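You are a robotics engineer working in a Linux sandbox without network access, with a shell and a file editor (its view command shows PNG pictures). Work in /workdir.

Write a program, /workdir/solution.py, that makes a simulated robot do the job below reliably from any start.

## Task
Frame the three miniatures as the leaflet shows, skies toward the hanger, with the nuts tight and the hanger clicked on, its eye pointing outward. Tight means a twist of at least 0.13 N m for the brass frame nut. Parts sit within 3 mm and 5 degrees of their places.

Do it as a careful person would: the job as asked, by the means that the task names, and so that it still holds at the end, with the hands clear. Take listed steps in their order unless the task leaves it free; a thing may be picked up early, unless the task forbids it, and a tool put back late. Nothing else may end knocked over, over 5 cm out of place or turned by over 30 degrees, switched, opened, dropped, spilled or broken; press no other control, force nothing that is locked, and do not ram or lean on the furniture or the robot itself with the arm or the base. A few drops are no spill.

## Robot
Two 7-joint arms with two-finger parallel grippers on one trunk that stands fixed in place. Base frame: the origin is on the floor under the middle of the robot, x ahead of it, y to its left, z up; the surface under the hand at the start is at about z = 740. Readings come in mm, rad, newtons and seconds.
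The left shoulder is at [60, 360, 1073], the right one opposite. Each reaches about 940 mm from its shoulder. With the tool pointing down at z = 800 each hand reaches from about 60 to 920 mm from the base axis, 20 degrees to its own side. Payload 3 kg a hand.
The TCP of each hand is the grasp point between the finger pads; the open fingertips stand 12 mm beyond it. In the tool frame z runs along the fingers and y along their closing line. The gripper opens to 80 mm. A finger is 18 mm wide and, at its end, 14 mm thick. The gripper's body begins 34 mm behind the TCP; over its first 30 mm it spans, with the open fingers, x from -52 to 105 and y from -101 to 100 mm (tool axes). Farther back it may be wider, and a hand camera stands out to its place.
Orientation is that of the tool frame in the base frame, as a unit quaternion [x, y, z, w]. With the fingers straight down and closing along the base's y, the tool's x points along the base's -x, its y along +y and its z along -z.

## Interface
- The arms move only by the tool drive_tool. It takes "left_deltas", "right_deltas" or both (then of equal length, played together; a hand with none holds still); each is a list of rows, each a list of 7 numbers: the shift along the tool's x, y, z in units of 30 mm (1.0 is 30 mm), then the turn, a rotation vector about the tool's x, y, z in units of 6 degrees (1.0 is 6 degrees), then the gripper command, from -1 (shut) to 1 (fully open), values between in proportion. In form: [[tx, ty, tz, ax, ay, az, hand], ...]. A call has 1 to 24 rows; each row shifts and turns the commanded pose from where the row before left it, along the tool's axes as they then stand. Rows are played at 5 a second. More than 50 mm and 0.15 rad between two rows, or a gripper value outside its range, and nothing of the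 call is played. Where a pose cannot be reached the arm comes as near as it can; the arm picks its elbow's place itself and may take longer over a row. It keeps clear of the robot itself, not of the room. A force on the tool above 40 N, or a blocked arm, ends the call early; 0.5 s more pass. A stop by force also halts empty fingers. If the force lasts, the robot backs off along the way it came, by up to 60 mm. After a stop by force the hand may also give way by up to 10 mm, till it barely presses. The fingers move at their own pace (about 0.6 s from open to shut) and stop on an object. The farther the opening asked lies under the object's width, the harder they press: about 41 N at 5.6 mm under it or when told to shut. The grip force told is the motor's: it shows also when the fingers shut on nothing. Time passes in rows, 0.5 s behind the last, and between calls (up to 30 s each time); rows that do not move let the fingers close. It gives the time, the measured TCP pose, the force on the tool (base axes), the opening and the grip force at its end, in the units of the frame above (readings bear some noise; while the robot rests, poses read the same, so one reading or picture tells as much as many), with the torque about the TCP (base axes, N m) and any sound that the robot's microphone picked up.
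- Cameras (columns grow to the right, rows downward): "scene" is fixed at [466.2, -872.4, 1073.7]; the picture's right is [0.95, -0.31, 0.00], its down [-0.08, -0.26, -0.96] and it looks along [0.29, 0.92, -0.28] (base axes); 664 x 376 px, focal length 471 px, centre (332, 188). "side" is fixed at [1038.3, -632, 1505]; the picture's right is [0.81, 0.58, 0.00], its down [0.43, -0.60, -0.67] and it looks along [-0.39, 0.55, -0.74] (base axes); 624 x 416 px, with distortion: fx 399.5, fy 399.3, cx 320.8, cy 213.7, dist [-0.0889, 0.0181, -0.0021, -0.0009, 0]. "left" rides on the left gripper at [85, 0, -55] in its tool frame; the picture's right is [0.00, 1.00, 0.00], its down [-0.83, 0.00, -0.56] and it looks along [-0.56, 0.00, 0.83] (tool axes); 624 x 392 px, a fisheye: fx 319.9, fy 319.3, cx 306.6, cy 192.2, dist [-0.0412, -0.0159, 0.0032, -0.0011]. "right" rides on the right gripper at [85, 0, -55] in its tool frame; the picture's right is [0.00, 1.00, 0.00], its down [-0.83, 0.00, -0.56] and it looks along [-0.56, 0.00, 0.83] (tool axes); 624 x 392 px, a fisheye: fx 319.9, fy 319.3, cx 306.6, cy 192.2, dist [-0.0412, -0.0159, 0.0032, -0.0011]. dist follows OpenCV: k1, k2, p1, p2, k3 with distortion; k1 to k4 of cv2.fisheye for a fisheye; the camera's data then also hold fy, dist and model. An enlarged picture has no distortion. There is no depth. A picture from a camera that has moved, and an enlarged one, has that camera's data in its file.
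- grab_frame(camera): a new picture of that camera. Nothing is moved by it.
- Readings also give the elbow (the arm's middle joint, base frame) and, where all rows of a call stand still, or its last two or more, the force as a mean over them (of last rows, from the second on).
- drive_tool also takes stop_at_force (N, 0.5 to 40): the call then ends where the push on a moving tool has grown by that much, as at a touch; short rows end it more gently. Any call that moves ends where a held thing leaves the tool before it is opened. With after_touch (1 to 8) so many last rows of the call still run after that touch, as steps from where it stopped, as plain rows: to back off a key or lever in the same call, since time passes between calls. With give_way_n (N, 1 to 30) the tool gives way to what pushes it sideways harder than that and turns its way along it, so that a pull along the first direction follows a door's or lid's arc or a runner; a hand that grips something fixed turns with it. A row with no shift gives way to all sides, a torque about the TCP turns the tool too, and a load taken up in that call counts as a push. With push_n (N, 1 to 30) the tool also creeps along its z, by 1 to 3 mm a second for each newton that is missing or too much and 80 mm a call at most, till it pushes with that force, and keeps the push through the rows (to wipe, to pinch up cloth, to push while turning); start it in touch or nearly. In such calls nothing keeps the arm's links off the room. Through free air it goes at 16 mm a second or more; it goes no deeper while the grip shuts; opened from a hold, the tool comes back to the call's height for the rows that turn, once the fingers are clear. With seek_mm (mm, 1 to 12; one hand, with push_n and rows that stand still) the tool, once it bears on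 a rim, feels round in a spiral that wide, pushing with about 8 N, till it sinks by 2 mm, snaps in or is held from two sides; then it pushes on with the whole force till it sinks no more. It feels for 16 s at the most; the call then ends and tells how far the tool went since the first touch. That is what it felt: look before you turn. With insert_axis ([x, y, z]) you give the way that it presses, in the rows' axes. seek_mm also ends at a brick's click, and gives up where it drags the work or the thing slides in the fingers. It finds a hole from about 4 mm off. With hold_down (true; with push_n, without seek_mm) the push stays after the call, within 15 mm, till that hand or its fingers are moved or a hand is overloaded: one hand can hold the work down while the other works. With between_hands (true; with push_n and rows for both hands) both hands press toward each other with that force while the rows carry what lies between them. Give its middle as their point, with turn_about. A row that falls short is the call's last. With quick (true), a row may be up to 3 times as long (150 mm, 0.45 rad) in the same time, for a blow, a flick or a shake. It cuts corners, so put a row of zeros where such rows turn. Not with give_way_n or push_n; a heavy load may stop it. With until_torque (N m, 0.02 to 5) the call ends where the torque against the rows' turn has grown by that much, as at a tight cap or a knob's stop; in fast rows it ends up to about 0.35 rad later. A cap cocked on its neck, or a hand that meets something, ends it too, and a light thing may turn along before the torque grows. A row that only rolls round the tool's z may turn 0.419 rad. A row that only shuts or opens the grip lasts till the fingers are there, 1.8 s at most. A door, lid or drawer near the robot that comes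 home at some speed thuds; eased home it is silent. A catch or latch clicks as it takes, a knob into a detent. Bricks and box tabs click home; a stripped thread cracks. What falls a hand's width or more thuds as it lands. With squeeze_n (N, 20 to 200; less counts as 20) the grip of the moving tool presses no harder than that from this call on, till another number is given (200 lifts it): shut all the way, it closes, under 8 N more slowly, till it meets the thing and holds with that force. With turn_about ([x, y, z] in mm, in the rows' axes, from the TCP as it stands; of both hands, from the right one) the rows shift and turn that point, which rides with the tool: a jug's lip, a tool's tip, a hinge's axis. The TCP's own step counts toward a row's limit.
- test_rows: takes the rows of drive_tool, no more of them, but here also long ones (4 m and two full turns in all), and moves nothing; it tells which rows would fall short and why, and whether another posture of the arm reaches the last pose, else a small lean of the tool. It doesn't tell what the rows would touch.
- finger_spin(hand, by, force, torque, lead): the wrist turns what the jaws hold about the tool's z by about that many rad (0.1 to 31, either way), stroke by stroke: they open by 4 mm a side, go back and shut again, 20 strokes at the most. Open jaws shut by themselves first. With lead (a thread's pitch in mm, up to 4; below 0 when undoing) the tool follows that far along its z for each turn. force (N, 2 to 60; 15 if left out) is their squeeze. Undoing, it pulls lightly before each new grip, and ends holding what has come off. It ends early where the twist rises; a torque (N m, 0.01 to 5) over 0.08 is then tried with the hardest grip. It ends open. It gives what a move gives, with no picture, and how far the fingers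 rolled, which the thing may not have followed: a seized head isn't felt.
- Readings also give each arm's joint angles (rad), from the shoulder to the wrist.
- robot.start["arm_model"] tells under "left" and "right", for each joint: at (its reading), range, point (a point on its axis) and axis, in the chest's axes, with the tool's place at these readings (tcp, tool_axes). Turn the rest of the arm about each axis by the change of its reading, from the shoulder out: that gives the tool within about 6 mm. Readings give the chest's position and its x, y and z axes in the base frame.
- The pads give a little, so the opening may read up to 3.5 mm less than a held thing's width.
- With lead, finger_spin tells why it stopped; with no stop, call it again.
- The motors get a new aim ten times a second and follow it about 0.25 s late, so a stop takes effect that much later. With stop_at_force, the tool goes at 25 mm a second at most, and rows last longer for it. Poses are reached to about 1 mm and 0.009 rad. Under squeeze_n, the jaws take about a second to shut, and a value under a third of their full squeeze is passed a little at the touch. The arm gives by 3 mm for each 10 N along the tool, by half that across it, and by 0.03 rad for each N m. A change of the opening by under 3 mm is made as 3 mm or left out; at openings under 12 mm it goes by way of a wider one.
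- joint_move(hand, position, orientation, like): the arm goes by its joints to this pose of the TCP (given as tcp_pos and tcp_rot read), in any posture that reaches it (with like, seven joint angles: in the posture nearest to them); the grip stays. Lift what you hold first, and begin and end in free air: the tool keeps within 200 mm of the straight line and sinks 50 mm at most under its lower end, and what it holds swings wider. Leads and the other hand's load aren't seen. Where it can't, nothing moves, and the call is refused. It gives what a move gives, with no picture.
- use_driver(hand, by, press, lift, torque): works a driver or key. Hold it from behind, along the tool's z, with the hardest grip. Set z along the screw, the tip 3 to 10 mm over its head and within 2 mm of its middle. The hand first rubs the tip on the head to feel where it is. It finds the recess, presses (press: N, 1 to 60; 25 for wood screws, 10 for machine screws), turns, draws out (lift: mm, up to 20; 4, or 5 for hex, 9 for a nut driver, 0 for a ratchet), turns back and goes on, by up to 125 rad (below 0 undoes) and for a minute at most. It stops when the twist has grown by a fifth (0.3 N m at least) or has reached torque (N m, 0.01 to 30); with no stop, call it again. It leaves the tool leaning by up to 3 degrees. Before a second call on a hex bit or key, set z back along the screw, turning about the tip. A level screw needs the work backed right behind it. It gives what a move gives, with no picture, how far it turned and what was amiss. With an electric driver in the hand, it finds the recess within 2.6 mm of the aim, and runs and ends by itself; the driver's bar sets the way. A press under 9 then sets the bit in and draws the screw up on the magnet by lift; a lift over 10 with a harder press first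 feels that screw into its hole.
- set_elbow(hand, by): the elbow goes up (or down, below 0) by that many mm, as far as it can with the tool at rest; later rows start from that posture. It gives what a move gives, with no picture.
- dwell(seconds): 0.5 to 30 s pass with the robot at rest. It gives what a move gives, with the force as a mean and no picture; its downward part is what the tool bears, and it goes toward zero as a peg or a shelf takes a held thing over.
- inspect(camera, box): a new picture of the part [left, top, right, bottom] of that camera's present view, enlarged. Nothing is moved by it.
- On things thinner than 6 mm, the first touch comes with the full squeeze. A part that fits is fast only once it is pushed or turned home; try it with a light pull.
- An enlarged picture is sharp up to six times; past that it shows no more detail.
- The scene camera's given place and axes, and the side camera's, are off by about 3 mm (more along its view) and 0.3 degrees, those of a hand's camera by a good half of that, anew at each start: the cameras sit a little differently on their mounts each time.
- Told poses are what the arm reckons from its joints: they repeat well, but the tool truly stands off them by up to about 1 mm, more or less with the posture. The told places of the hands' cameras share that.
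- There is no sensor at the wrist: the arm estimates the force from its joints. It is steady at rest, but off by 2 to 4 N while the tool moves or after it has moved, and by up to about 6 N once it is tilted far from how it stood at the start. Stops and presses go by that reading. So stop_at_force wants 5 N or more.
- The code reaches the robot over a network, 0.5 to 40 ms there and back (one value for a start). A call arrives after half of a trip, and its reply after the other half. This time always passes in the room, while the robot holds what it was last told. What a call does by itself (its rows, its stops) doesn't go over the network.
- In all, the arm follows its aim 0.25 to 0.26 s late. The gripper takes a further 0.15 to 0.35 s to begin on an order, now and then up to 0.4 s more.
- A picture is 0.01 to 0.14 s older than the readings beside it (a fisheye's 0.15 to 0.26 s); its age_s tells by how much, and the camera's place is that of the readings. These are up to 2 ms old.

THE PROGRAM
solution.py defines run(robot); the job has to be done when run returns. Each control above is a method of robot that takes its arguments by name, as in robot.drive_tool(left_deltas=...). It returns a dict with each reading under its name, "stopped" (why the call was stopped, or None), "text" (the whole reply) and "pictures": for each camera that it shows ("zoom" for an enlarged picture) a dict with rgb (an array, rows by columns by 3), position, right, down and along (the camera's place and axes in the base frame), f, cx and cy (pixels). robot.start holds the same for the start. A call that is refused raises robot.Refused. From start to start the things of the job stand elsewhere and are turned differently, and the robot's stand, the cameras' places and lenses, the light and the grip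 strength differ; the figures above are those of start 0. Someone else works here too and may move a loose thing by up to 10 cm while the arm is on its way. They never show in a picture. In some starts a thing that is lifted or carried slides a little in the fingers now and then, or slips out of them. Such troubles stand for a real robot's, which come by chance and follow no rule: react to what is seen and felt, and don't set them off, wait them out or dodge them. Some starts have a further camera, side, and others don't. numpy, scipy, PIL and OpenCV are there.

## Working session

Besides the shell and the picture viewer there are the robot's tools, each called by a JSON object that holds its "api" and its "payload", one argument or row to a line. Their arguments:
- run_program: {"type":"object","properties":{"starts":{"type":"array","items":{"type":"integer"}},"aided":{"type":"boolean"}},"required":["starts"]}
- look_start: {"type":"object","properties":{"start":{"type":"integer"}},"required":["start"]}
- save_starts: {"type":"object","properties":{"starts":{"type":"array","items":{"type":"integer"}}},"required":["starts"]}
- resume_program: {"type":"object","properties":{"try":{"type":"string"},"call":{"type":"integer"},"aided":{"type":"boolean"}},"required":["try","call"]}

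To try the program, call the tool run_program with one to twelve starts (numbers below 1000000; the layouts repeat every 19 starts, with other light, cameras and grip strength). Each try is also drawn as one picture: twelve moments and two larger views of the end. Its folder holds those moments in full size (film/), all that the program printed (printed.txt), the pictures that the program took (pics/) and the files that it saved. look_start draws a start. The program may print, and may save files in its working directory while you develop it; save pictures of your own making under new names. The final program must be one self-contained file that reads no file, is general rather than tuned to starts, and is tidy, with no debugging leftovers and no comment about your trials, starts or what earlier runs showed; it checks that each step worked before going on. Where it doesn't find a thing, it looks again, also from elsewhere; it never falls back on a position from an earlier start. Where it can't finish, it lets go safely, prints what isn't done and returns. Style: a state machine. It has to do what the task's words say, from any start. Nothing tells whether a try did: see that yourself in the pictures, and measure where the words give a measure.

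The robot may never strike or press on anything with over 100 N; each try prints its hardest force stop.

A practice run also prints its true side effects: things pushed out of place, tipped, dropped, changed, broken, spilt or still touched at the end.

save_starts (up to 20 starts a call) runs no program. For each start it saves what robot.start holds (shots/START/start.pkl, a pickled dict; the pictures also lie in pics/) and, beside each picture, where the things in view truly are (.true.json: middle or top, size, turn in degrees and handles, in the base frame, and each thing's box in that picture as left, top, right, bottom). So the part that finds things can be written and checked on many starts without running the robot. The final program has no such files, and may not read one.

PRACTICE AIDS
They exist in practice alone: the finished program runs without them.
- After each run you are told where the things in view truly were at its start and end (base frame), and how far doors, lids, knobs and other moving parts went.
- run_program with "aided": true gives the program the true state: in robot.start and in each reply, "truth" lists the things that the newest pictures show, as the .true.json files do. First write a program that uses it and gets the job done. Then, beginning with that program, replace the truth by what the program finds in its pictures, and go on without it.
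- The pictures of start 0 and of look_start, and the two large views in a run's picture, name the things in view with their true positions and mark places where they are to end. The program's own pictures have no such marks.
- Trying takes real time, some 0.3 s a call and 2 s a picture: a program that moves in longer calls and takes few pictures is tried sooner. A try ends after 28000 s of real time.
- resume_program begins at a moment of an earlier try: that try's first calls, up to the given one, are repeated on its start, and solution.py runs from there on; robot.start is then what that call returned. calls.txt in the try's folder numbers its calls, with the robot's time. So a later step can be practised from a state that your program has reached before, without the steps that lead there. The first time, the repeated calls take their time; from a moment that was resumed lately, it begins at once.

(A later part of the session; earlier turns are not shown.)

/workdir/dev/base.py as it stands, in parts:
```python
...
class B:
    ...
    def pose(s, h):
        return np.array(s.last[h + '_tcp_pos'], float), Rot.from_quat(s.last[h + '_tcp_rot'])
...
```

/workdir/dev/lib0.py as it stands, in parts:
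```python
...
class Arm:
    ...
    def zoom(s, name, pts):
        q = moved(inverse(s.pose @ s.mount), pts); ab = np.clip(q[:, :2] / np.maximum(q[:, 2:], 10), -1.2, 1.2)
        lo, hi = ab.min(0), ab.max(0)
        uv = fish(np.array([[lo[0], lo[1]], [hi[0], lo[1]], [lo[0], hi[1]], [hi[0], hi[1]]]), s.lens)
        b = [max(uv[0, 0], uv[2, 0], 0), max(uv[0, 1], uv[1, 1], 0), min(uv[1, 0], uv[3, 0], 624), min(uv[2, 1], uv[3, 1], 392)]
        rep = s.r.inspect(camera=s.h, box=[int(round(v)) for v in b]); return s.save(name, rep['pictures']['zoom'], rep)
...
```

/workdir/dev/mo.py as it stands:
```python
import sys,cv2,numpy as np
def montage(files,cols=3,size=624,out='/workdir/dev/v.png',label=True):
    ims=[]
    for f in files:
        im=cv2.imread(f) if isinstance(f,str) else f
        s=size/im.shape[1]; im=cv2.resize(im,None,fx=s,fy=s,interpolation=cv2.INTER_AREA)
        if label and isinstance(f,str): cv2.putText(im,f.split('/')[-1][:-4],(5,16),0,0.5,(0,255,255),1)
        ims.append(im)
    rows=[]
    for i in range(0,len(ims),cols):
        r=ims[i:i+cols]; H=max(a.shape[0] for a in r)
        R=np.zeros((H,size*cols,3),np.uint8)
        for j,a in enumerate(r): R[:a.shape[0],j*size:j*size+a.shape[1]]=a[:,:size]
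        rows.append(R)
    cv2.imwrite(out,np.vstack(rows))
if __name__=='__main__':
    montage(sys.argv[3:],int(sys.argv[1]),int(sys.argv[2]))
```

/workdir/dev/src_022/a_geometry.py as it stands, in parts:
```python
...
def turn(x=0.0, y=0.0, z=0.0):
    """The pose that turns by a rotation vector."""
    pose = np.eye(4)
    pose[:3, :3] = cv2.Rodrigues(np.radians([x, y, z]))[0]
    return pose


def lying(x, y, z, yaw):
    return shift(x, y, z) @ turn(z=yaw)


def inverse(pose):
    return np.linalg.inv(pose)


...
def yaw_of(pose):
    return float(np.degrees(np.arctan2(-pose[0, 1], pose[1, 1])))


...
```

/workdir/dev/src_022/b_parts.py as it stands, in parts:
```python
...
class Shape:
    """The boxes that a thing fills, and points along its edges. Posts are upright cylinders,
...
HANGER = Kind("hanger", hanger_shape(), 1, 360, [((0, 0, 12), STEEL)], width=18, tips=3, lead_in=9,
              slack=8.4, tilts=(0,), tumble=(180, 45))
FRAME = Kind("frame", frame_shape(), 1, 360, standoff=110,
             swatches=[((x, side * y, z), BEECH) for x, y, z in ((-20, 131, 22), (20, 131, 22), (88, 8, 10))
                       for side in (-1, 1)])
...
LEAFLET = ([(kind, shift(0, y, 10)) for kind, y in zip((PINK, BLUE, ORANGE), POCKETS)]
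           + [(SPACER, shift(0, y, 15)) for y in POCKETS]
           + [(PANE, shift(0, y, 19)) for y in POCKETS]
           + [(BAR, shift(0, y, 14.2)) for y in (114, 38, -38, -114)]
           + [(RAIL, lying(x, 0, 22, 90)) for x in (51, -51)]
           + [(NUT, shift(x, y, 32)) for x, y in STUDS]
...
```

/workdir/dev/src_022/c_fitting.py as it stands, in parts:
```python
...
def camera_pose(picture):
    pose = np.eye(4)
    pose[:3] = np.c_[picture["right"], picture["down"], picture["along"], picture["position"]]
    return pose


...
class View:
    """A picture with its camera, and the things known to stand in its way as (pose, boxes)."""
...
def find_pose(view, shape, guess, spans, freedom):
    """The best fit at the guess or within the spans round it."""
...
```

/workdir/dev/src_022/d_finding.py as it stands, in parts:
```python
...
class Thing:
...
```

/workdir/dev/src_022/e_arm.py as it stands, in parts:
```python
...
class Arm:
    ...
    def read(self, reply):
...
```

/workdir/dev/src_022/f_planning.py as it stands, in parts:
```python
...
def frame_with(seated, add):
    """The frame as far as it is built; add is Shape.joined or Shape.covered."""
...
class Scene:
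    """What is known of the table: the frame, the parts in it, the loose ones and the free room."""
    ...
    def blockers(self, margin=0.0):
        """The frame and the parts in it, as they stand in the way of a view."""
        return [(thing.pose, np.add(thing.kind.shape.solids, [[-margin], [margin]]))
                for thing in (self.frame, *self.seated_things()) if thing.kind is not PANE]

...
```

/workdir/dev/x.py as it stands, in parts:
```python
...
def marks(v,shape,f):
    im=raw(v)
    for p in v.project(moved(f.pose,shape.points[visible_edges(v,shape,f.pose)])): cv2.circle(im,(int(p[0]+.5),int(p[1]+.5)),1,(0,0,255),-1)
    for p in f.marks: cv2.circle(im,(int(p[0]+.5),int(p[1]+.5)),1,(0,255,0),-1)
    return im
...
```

```bash
cd /workdir; ls runs/022_start102 runs/022_start102/film; ls runs/022_start102/pics | tail -12; tail -5 runs/022_start102/calls.txt | cut -c1-300
```

```text
runs/022_start102:
calls.txt
film
film.png
pics
printed.txt
solution.py

runs/022_start102/film:
00_0s.png
01_74s.png
02_125s.png
03_216s.png
04_337s.png
05_519s.png
06_720s.png
07_937s.png
08_1201s.png
09_1484s.png
10_1931s.png
11_2359s.png
810_zoom.json
810_zoom.png
823_zoom.json
823_zoom.png
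832_left.json
832_left.png
834_zoom.json
834_zoom.png
847_left.json
847_left.png
848_zoom.json
848_zoom.png
797 2349.8 s drive_tool
798 2351.5 s drive_tool
799 2356.9 s drive_tool
800 2358.0 s drive_tool
801 2359.1 s drive_tool
```

View /workdir/runs/022_start102/film.png

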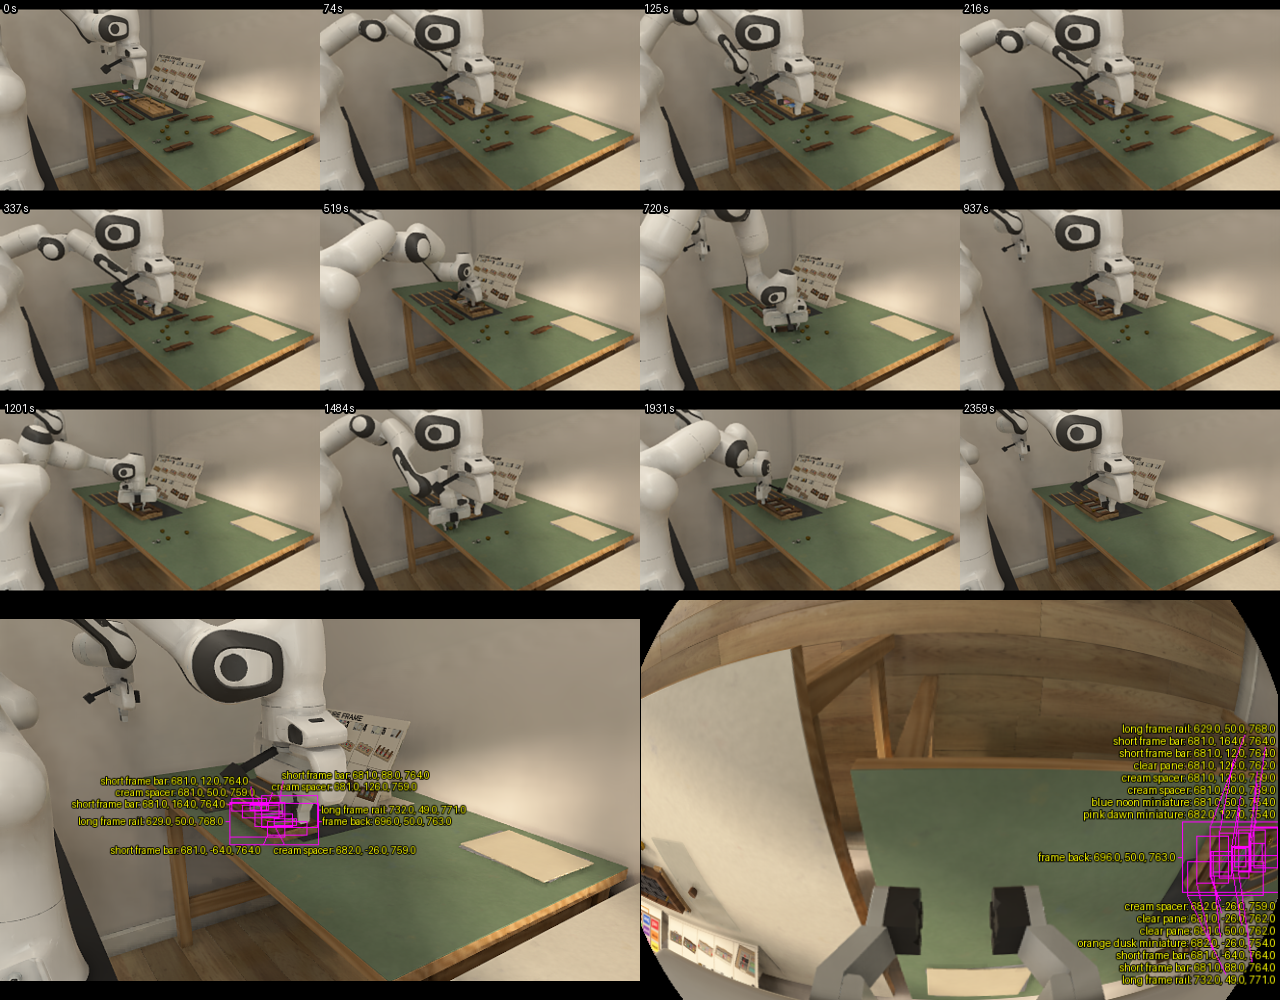

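```bash
cd /workdir; cat > dev/ends.py <<'EOF'
import glob,sys,cv2,numpy as np
run,which=sys.argv[1],sys.argv[2]
ims=[]
for d in sorted(glob.glob(f'runs/{run}_*'))[int(sys.argv[3]):int(sys.argv[4])]:
    P=sorted(glob.glob(d+'/pics/*.png'),key=lambda p:int(p.split('/')[-1].split('_')[0]))
    p=[p for p in P if ('zoom' in p)==(which=='zoom')][-1]
    im=cv2.imread(p); W,H=(400,400) if which=='zoom' else (780,490)
    s=min(W/im.shape[1],H/im.shape[0]); im=cv2.resize(im,None,fx=s,fy=s,interpolation=cv2.INTER_CUBIC); c=np.zeros((H,W,3),np.uint8); c[:im.shape[0],:im.shape[1]]=im[:H,:W]
    c=np.uint8(255*(c/255.)**0.8)
    cv2.putText(c,d.split('start')[1],(8,24),0,.8,(0,255,255),2); ims.append(c)
n=4 if which=='zoom' else 2
while len(ims)%n: ims.append(ims[0]*0)
cv2.imwrite(sys.argv[5],np.vstack([np.hstack(ims[i:i+n]) for i in range(0,len(ims),n)]))
EOF
python3 dev/ends.py 022 zoom 0 12 dev/z.png; python3 dev/ends.py 022 full 0 6 dev/f1.png; python3 dev/ends.py 022 full 6 12 dev/f2.png
```

```text
(no output)
```

View /workdir/dev/z.png

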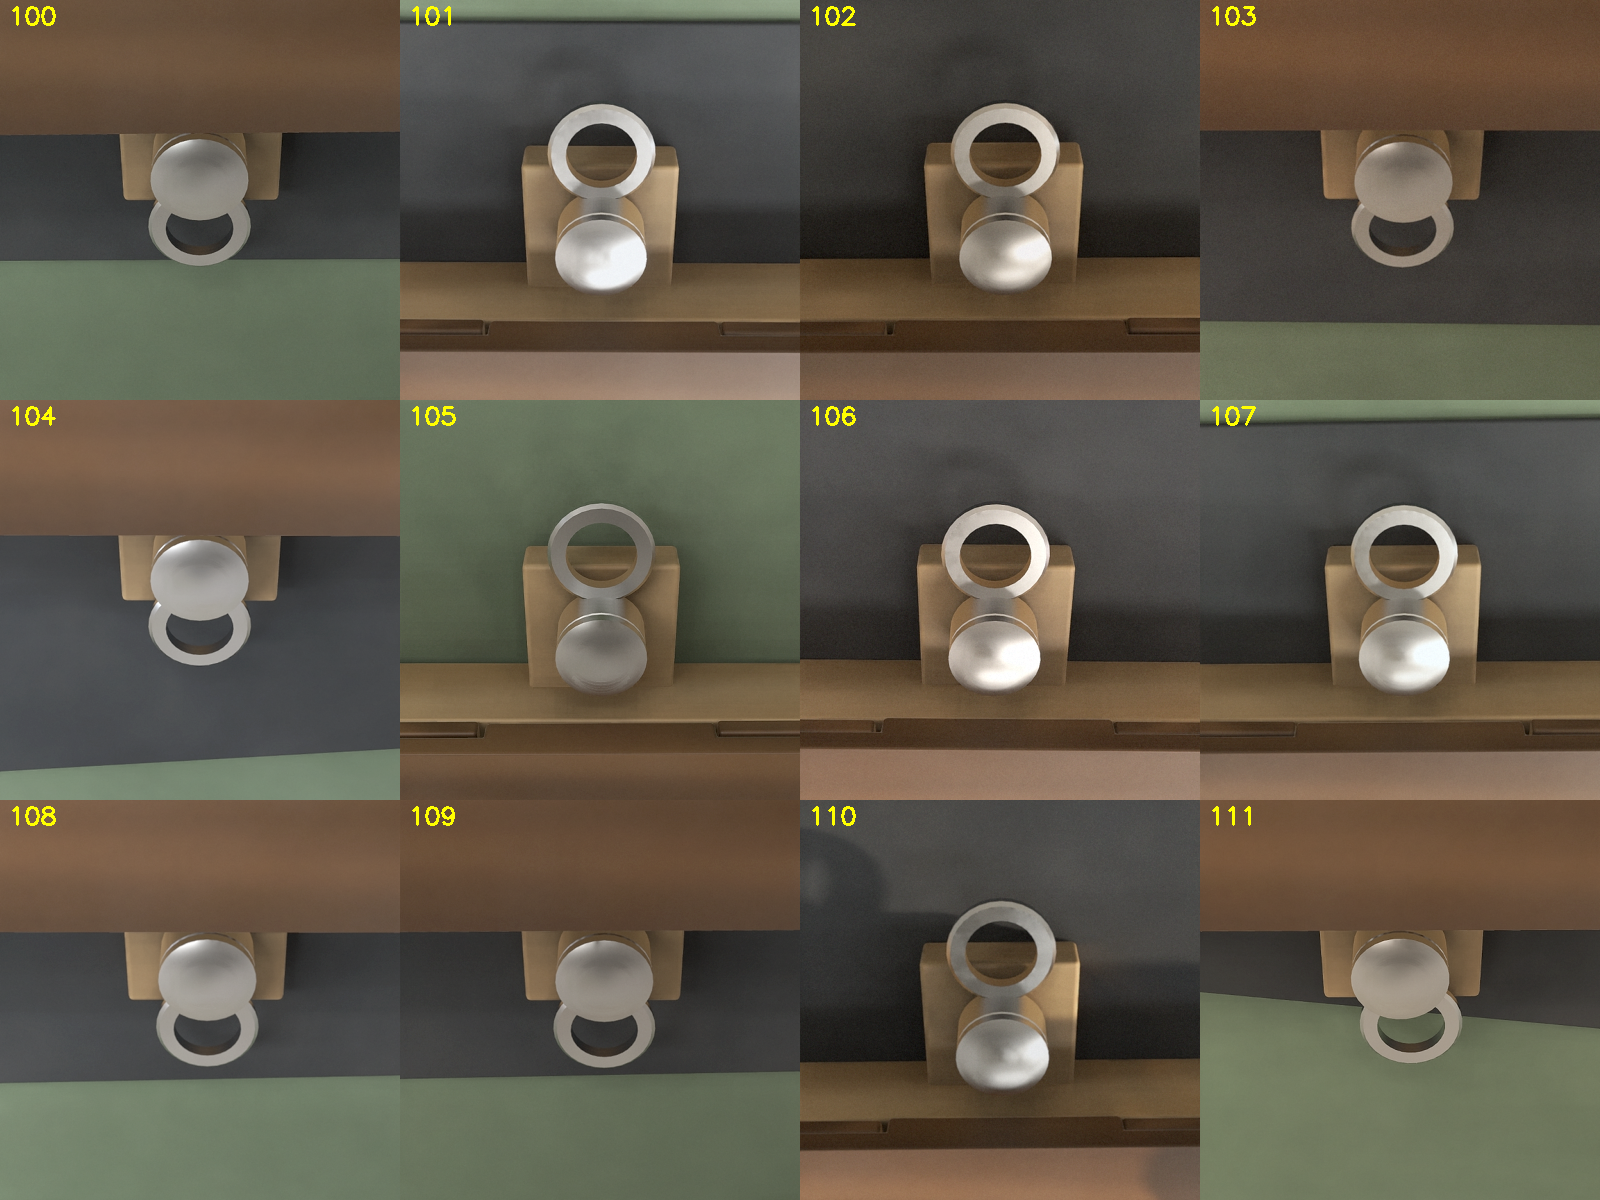

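View /workdir/dev/f1.png

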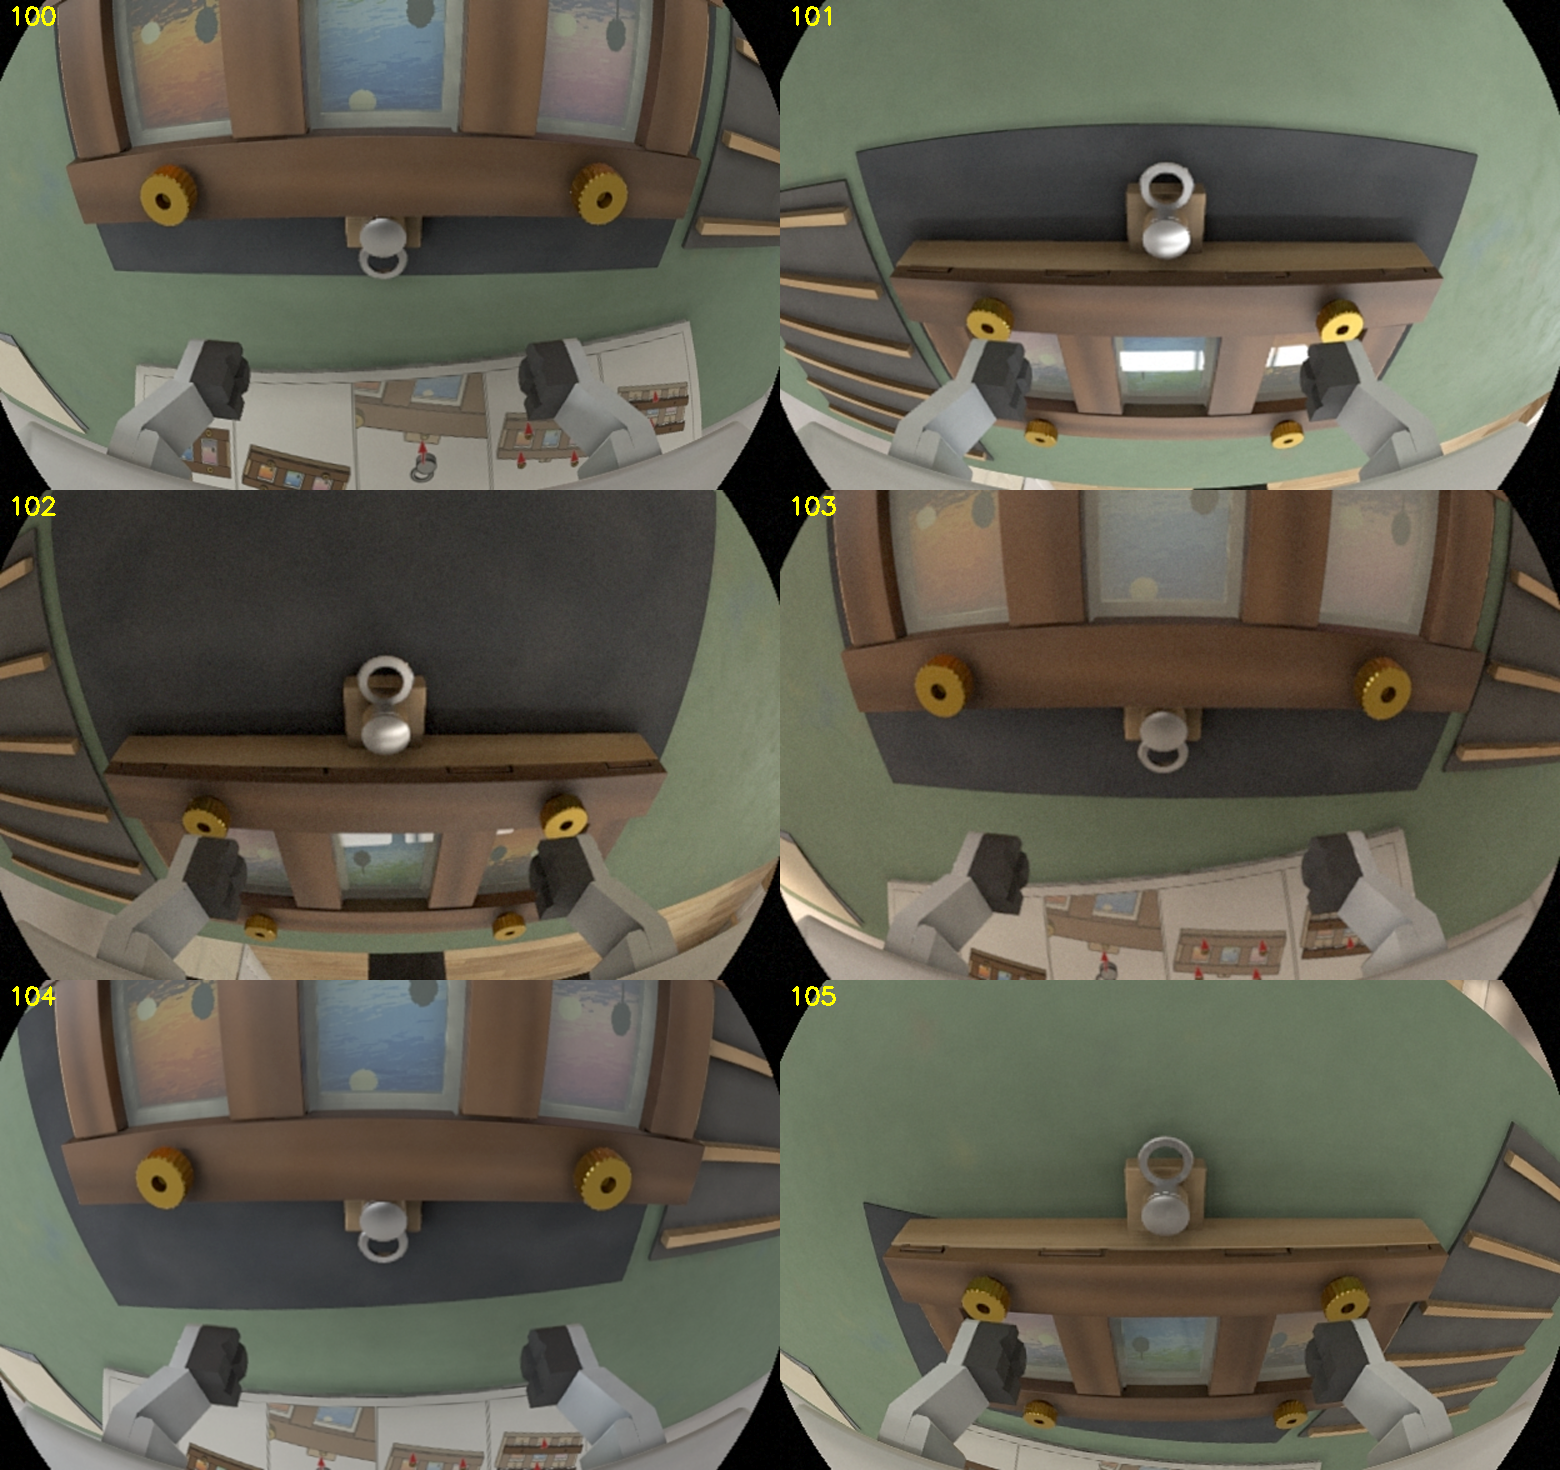

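View /workdir/dev/f2.png

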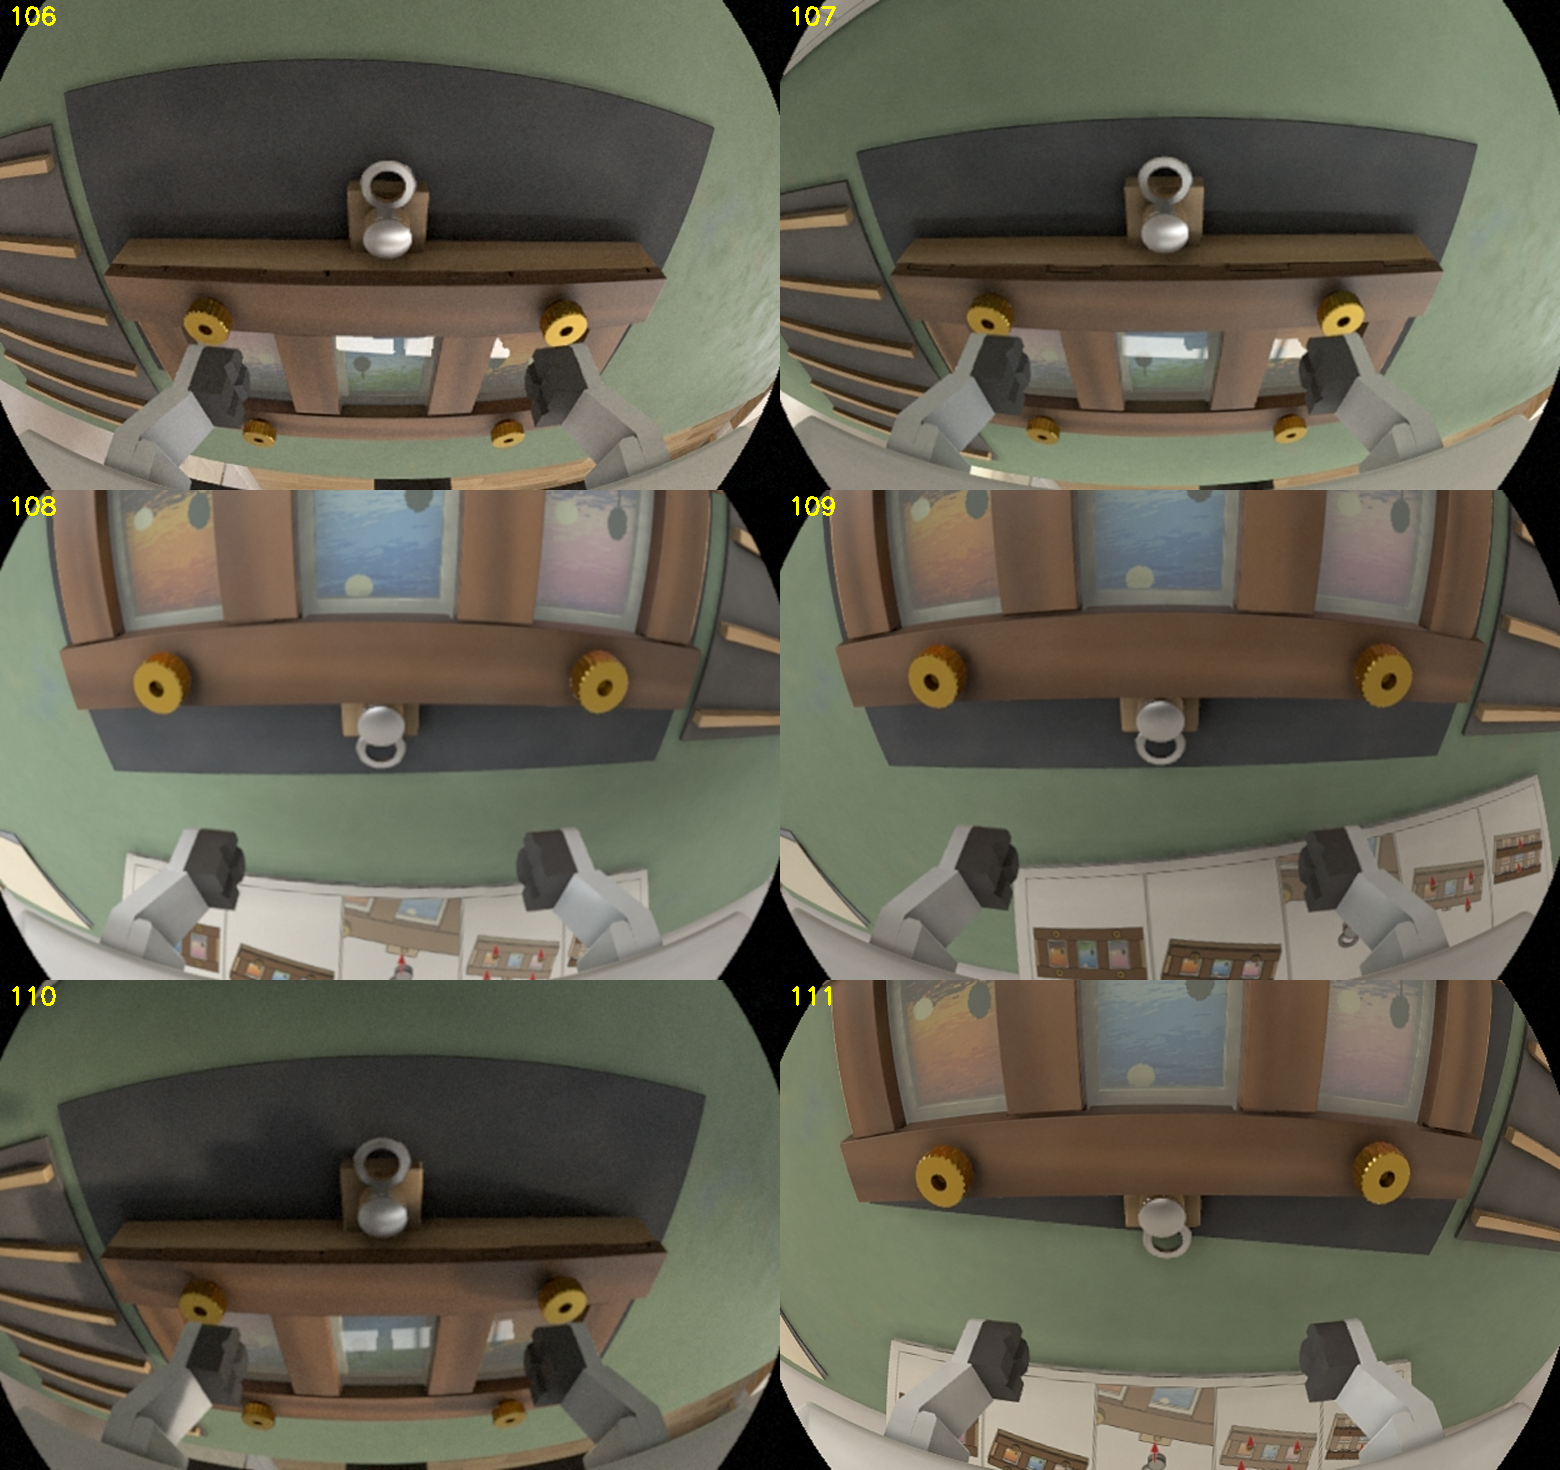

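```bash
cd /workdir; d=runs/022_start111; ls $d/pics | grep png | sort -n | tail -8; cat $d/pics/$(ls $d/pics | grep json | sort -n | tail -1); echo; for f in runs/021_*/log.txt; do echo $f; awk '/pick .* hanger/{p=1} p' $f | grep -E "examine|held|post|insert|check h|press|SETB" | grep -v '^[0-9]' | tail -8 | cut -c1-150; done
```

```text
613_zoom.png
657_left.png
658_zoom.png
660_zoom.png
667_left.png
669_zoom.png
681_left.png
682_zoom.png
{"position": [578.7, 85.8, 891.3], "right": [-0.1203, 0.9927, 0.0094], "down": [0.8127, 0.0931, 0.5753], "along": [0.5701, 0.0769, -0.8179], "f": 1309.0, "cx": 314.4, "cy": 284.1, "age_s": 0.213}
runs/021_start0/log.txt
   examine hanger 0.94 [ 0.03  0.33 -1.35] [ 536.07 -344.01  740.21] 0.23
   held 0.75 [ 0.61  0.09 -0.81] [ 0.15 -0.41  0.1 ]
   held 0.75 [-0.44  0.11  0.31] [0.44 0.26 0.33]
   post 0.77 [ 1.05 -0.09  0.02]
   insert hanger [0.54 0.2  0.35] 0.12 1.12 stopped in row 3
   check hanger 0.89 [0.19 0.12 0.87] [-0.07  0.48  0.55] 0.24
   press [ 0.73 -0.09 -0.83] [-4.3 -1.6 22.7] heard: snap
runs/021_start1/log.txt
runs/021_start10/log.txt
   examine hanger 0.93 [-2.62  1.09 -3.51] [591.73  -0.3  739.9 ] 0.13
   examine hanger 0.93 [-0.15 -2.07  0.46] [592.27   1.7  740.31] 0.28
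   held 0.8 [-0.29 -0.57 -0.34] [ 0.03  1.26 -0.04]
   held 0.89 [0.18 0.08 0.3 ] [-0.04 -0.75 -0.1 ]
   post 0.98 [-0.2   0.3  -0.01]
   insert hanger [ 0.5  -0.02  1.35] -0.27 0.2 stopped in row 1
   check hanger 0.96 [-0.07 -0.2   1.55] [ 0.11 -0.07 -0.36] 0.32
   press [-0.52  0.05 -0.13] [-3.   1.9 22.2] heard: snap
runs/021_start13/log.txt
   examine hanger 0.87 [ 0.79  0.2  -1.7 ] [691.65 199.98 753.27] 0.12
   examine hanger 0.82 [ 0.24 -0.04  0.46] [691.82 199.92 753.84] 0.06
   held 0.74 [ 1.19 -0.03 -1.1 ] [ 0.01 -0.46  0.01]
   held 0.8 [-0.38  0.22  0.62] [ 0.03  0.37 -0.05]
   post 0.7 [-0.39  0.55 -0.03]
   insert hanger [ 0.84 -0.15  0.59] -0.18 0.58 stopped in row 1
   check hanger 0.86 [-0.38  0.2   0.87] [-0.22  0.33 -0.37] 0.39
   press [1.14 0.17 0.24] [-3.3  2.3 22.6] heard: snap
runs/021_start15/log.txt
runs/021_start17/log.txt
runs/021_start18/log.txt
   examine hanger 0.89 [ 0.65 -0.42 -1.36] [ 730.13 -329.15  739.94] 0.12
   examine hanger 0.84 [0.5  0.11 0.28] [ 516.64 -117.76  740.28] 0.22
   held 0.33 [-0.26  0.1  -0.12] [0.01 0.98 0.03]
   held 0.35 [0.08 0.26 0.11] [ 0.16 -0.25  0.43]
   post 0.77 [0.   0.09 0.01]
   insert hanger [0.08 0.07 1.32] 0.06 0.67 stopped in row 1
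   check hanger 0.52 [ 0.53 -0.14  1.88] [ 0.09 -0.04  0.6 ] 0.08
   press [ 0.69 -0.04  1.72] [-4.9  2.1 26.2] heard: snap
runs/021_start2/log.txt
runs/021_start4/log.txt
   examine hanger 0.84 [ 0.4   0.72 -1.41] [470.99 -34.6  740.04] 0.18
   held 0.63 [ 1.09 -0.35 -0.79] [-0.01 -0.39 -0.02]
   held 0.83 [-0.14  0.32  0.62] [-0.03  0.43  0.03]
   post 0.72 [ 1.4  -0.11 -0.03]
   insert hanger [0.06 0.44 0.77] -0.16 0.24 stopped in row 1
   check hanger 0.88 [ 0.1  -0.02  0.79] [-0.    0.57 -0.31] 0.33
   press [-0.29 -0.13  0.66] [-4.6  0.7 25.1] heard: snap
runs/021_start5/log.txt
   examine hanger 0.91 [0.03 0.11 0.27] [ 498.12 -356.17  740.34] 0.33
   examine hanger 0.88 [ 1.74 -1.03  0.08] [ 444.59 -176.1   740.08] 0.34
   held 0.77 [ 0.64 -0.16 -0.61] [ 0.01 -0.46 -0.01]
   held 0.82 [-0.29  0.06  0.21] [-0.    0.43  0.04]
   post 0.75 [-0.41  0.11 -0.05]
   insert hanger [0.31 0.02 1.81] 0.08 0.37 stopped in row 1
   check hanger 0.89 [-0.42  0.18  0.9 ] [-0.08  0.21  0.31] 0.35
   press [-0.17 -0.33  0.35] [-3.1  1.  23.3] heard: snap
runs/021_start7/log.txt
   examine hanger 0.91 [-0.35  0.7  -1.27] [ 588.04 -327.7   739.82] 0.34
   examine hanger 0.91 [-0.71  0.32 -0.09] [545.1  -76.76 739.91] 0.32
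   held 0.7 [-1.09 -0.45 -0.74] [0.07 1.28 0.11]
   held 0.88 [ 1.15 -0.06  1.12] [-0.02 -0.79  0.1 ]
   post 0.82 [ 0.23 -0.21  0.02]
   insert hanger [ 0.81  0.17 -0.86] -0.11 2.02 stopped in row 4
   check hanger 0.87 [0.39 0.02 0.96] [ 0.08  0.19 -0.07] 0.12
   press [ 1.53 -0.76  1.12] [-4.2  1.5 24.6] heard: snap
runs/021_start9/log.txt
   examine hanger 0.91 [-0.29  1.23 -2.3 ] [ 775.29 -213.21  739.71] 0.23
   examine hanger 0.87 [0.99 0.34 0.13] [558.91 -77.07 740.13] 0.21
   held 0.68 [-0.33 -0.07  0.27] [ 0.04  0.38 -0.03]
   held 0.82 [ 0.79 -0.06 -0.69] [ 0.04 -0.32  0.02]
   post 0.69 [ 1.14 -0.14 -0.01]
   insert hanger [ 0.47 -0.14  1.1 ] -0.03 0.2 stopped in row 1
   check hanger 0.89 [ 0.2  -0.01  0.72] [ 0.06  0.63 -0.13] 0.3
   press [ 0.17 -0.39  0.35] [-7.  1. 21.] heard: snap
```

```bash
cd /workdir; cat > /tmp/t.py <<'EOF'
import glob,cv2,numpy as np
d='runs/022_start111'
P=sorted(glob.glob(d+'/pics/*.png'),key=lambda p:int(p.split('/')[-1].split('_')[0]))[-5:]
ims=[]
for p in P[:3]+P[4:]:
    im=cv2.imread(p); W,H=780,600
    s=min(W/im.shape[1],H/im.shape[0]); im=cv2.resize(im,None,fx=s,fy=s,interpolation=cv2.INTER_CUBIC); c=np.zeros((H,W,3),np.uint8); c[:im.shape[0],:im.shape[1]]=im[:H,:W]
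    cv2.putText(c,p.split('/')[-1],(8,24),0,.8,(0,255,255),2); ims.append(c)
cv2.imwrite('dev/v.png',np.vstack([np.hstack(ims[:2]),np.hstack(ims[2:])]))
EOF
python3 /tmp/t.py
```

```text
(no output)
```

View /workdir/dev/v.png

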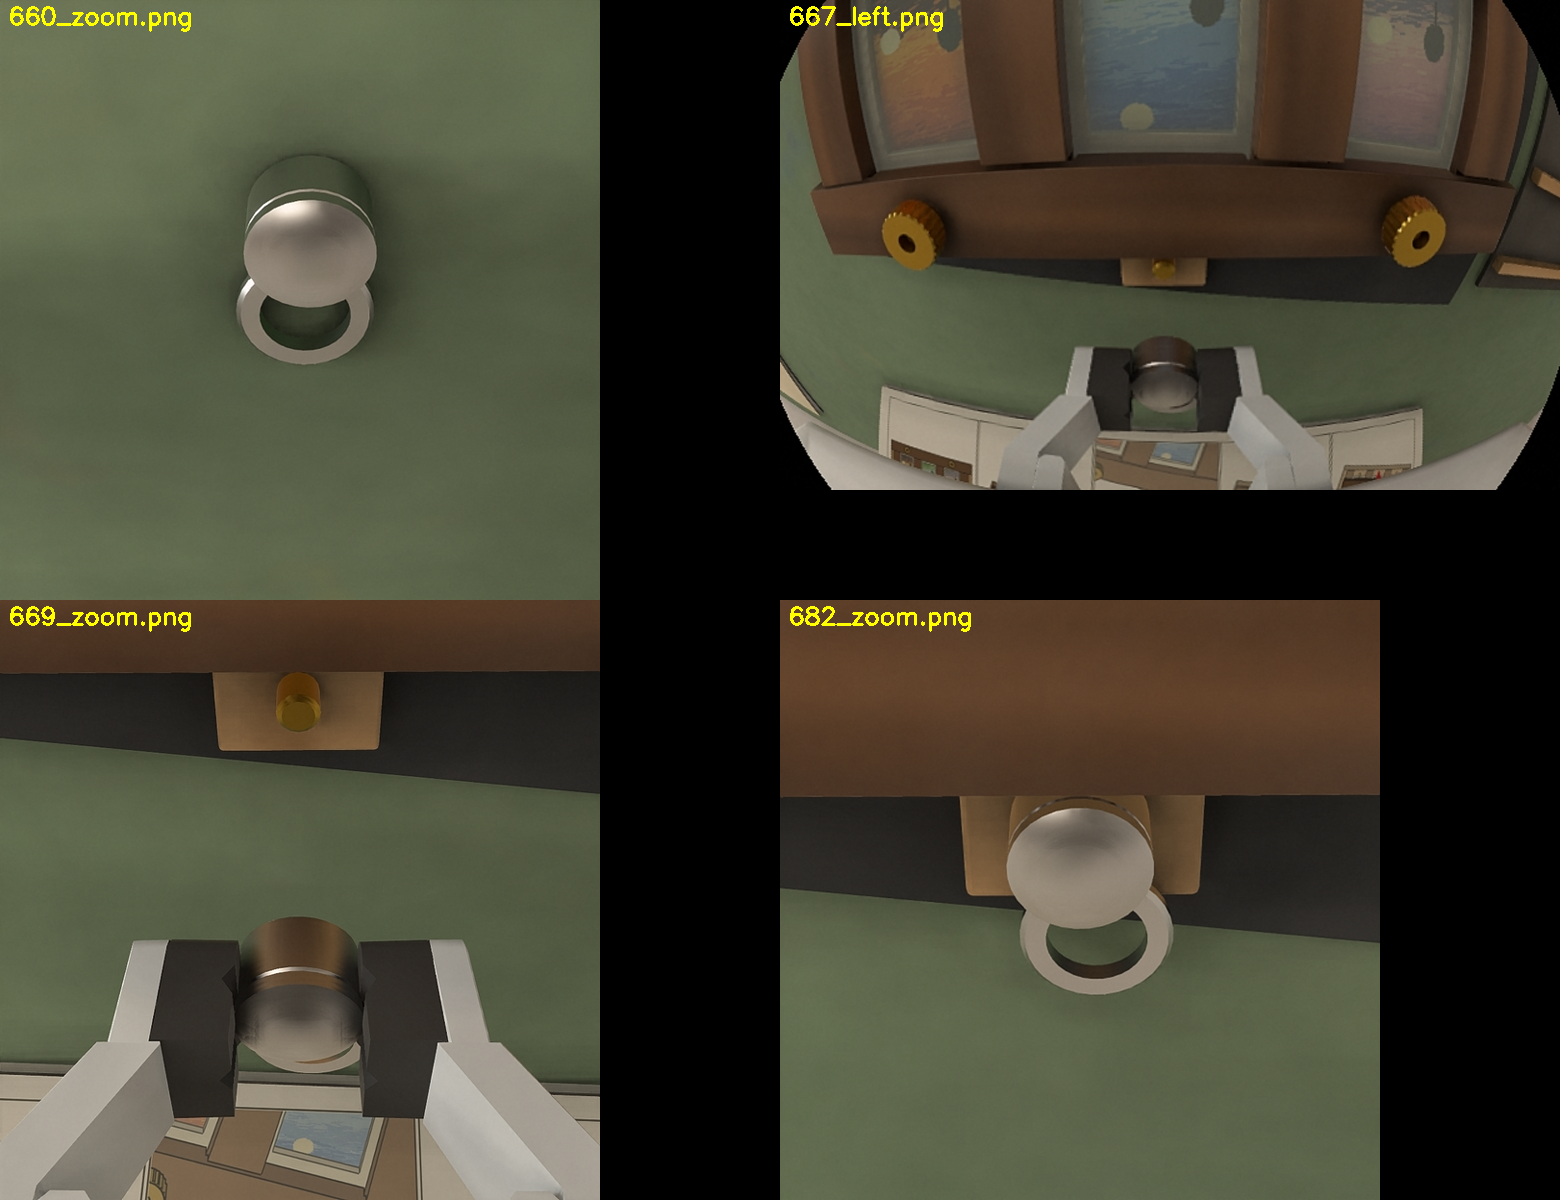

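```bash
cd /workdir; cat > dev/thang.py <<'EOF'
exec(open('dev/x.py').read())
import json
def PV(p):
    d=json.load(open(p[:-3]+'json')); d['rgb']=cv2.imread(p)[...,::-1].copy()
    return View(d,camera_pose(d))
def pics(d): return sorted(glob.glob(d+'/pics/*.png'),key=lambda p:int(p.split('/')[-1].split('_')[0]))
END={100:(670,98,0),101:(718.5,151,0),102:(681,50,0),103:(649,202,1),104:(687,82,-5),105:(674.5,69,192),106:(694.5,100,2),107:(718,152,0),108:(614,201,-1.4),109:(716,152,-1),110:(651.5,0.5,0),111:(584,88,7)}
if __name__=='__main__':
  ims=[]
  for s,(x,y,a) in END.items():
    P=pics(f'runs/022_start{s}'); full,zoom=PV(P[-2]),PV(P[-1])
    ff=find_pose(full,frame_with(LEAFLET,Shape.joined).shape,lying(x,y,742,a),(6,6,3,0,0,2),(3,3,2,.4,.4,1))
    place=ff.pose@LEAFLET[-1][1]
    sc=Scene(); sc.frame=Thing(FRAME,ff.pose); sc.seated=LEAFLET[:-1]; zoom.blockers+=sc.blockers()
    out=[]
    for off,span in ((0,0),(0,16),(8,16),(-8,16)):
        f=find_pose(zoom,HANGER.shape,place@turn(z=off),(1.5,1.5,0,0,0,span),(1,1,1,1,1,HANGER.swing/2)); m=inverse(place)@f.pose
        out.append(f'{f.support:.2f} {np.round(m[:3,3],1)} {yaw_of(m):.1f}')
        if (off,span)==(0,16): ims.append(marks(zoom,HANGER.shape,f))
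    print(s,round(ff.support,2),' | '.join(out))
  montage(ims,4,400)
EOF
OMP_NUM_THREADS=1 python3 -W ignore dev/thang.py
```

```text
100 0.7 0.88 [-0.4 -0.3  0.9] -0.2 | 0.88 [-0.4 -0.3  0.9] -0.2 | 0.88 [-0.3 -0.3  0.9] -0.2 | 0.88 [-0.4 -0.3  0.9] -0.2
101 0.68 0.90 [ 0.  -0.1  0.8] -0.1 | 0.90 [ 0.  -0.1  0.8] -0.1 | 0.90 [ 0.  -0.1  0.8] -0.1 | 0.91 [ 0.  -0.1  0.8] -0.1
102 0.64 0.89 [ 0.5 -0.2  1.6] -0.0 | 0.89 [ 0.5 -0.2  1.6] -0.0 | 0.89 [ 0.5 -0.2  1.6] -0.0 | 0.89 [ 0.5 -0.2  1.6] -0.0
103 0.63 0.89 [0.5 0.4 0.8] 0.0 | 0.89 [0.5 0.4 0.8] 0.0 | 0.89 [0.5 0.4 0.8] 0.0 | 0.89 [0.5 0.4 0.8] 0.0
104 0.75 0.86 [-0.5  0.1  1.2] 0.1 | 0.86 [-0.5  0.1  1.2] 0.1 | 0.86 [-0.5  0.1  1.1] 0.1 | 0.86 [-0.5  0.1  1.1] 0.1
105 0.63 0.87 [ 0.  -0.1  0.8] -0.2 | 0.87 [ 0.  -0.1  0.8] -0.2 | 0.87 [ 0.  -0.1  0.8] -0.2 | 0.87 [ 0.  -0.1  0.8] -0.2
106 0.64 0.92 [0.1 0.1 1.7] -0.0 | 0.92 [0.1 0.1 1.7] -0.0 | 0.92 [0.1 0.1 1.7] -0.0 | 0.92 [0.1 0.1 1.7] -0.0
107 0.59 0.89 [-0.5  0.   0.4] -0.6 | 0.89 [-0.5  0.   0.4] -0.6 | 0.89 [-0.5  0.   0.4] -0.6 | 0.89 [-0.5  0.   0.4] -0.6
108 0.66 0.87 [-0.1  0.6  0.8] -0.1 | 0.87 [-0.1  0.6  0.8] -0.1 | 0.87 [-0.1  0.6  0.8] -0.1 | 0.87 [-0.1  0.6  0.8] -0.1
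109 0.74 0.88 [0.1 0.3 0.8] -0.4 | 0.88 [0.1 0.3 0.8] -0.4 | 0.88 [0.1 0.3 0.8] -0.4 | 0.88 [0.1 0.3 0.8] -0.4
110 0.6 0.89 [-0.2 -0.3  1.5] 0.0 | 0.89 [-0.2 -0.3  1.5] 0.0 | 0.89 [-0.2 -0.3  1.5] 0.0 | 0.89 [-0.2 -0.3  1.5] 0.0
111 0.68 0.61 [-0.3  0.1  0.9] -2.2 | 0.91 [-0.2  0.1  0.8] 7.1 | 0.91 [-0.2  0.1  0.8] 7.1 | 0.91 [-0.2  0.1  0.8] 7.1
```

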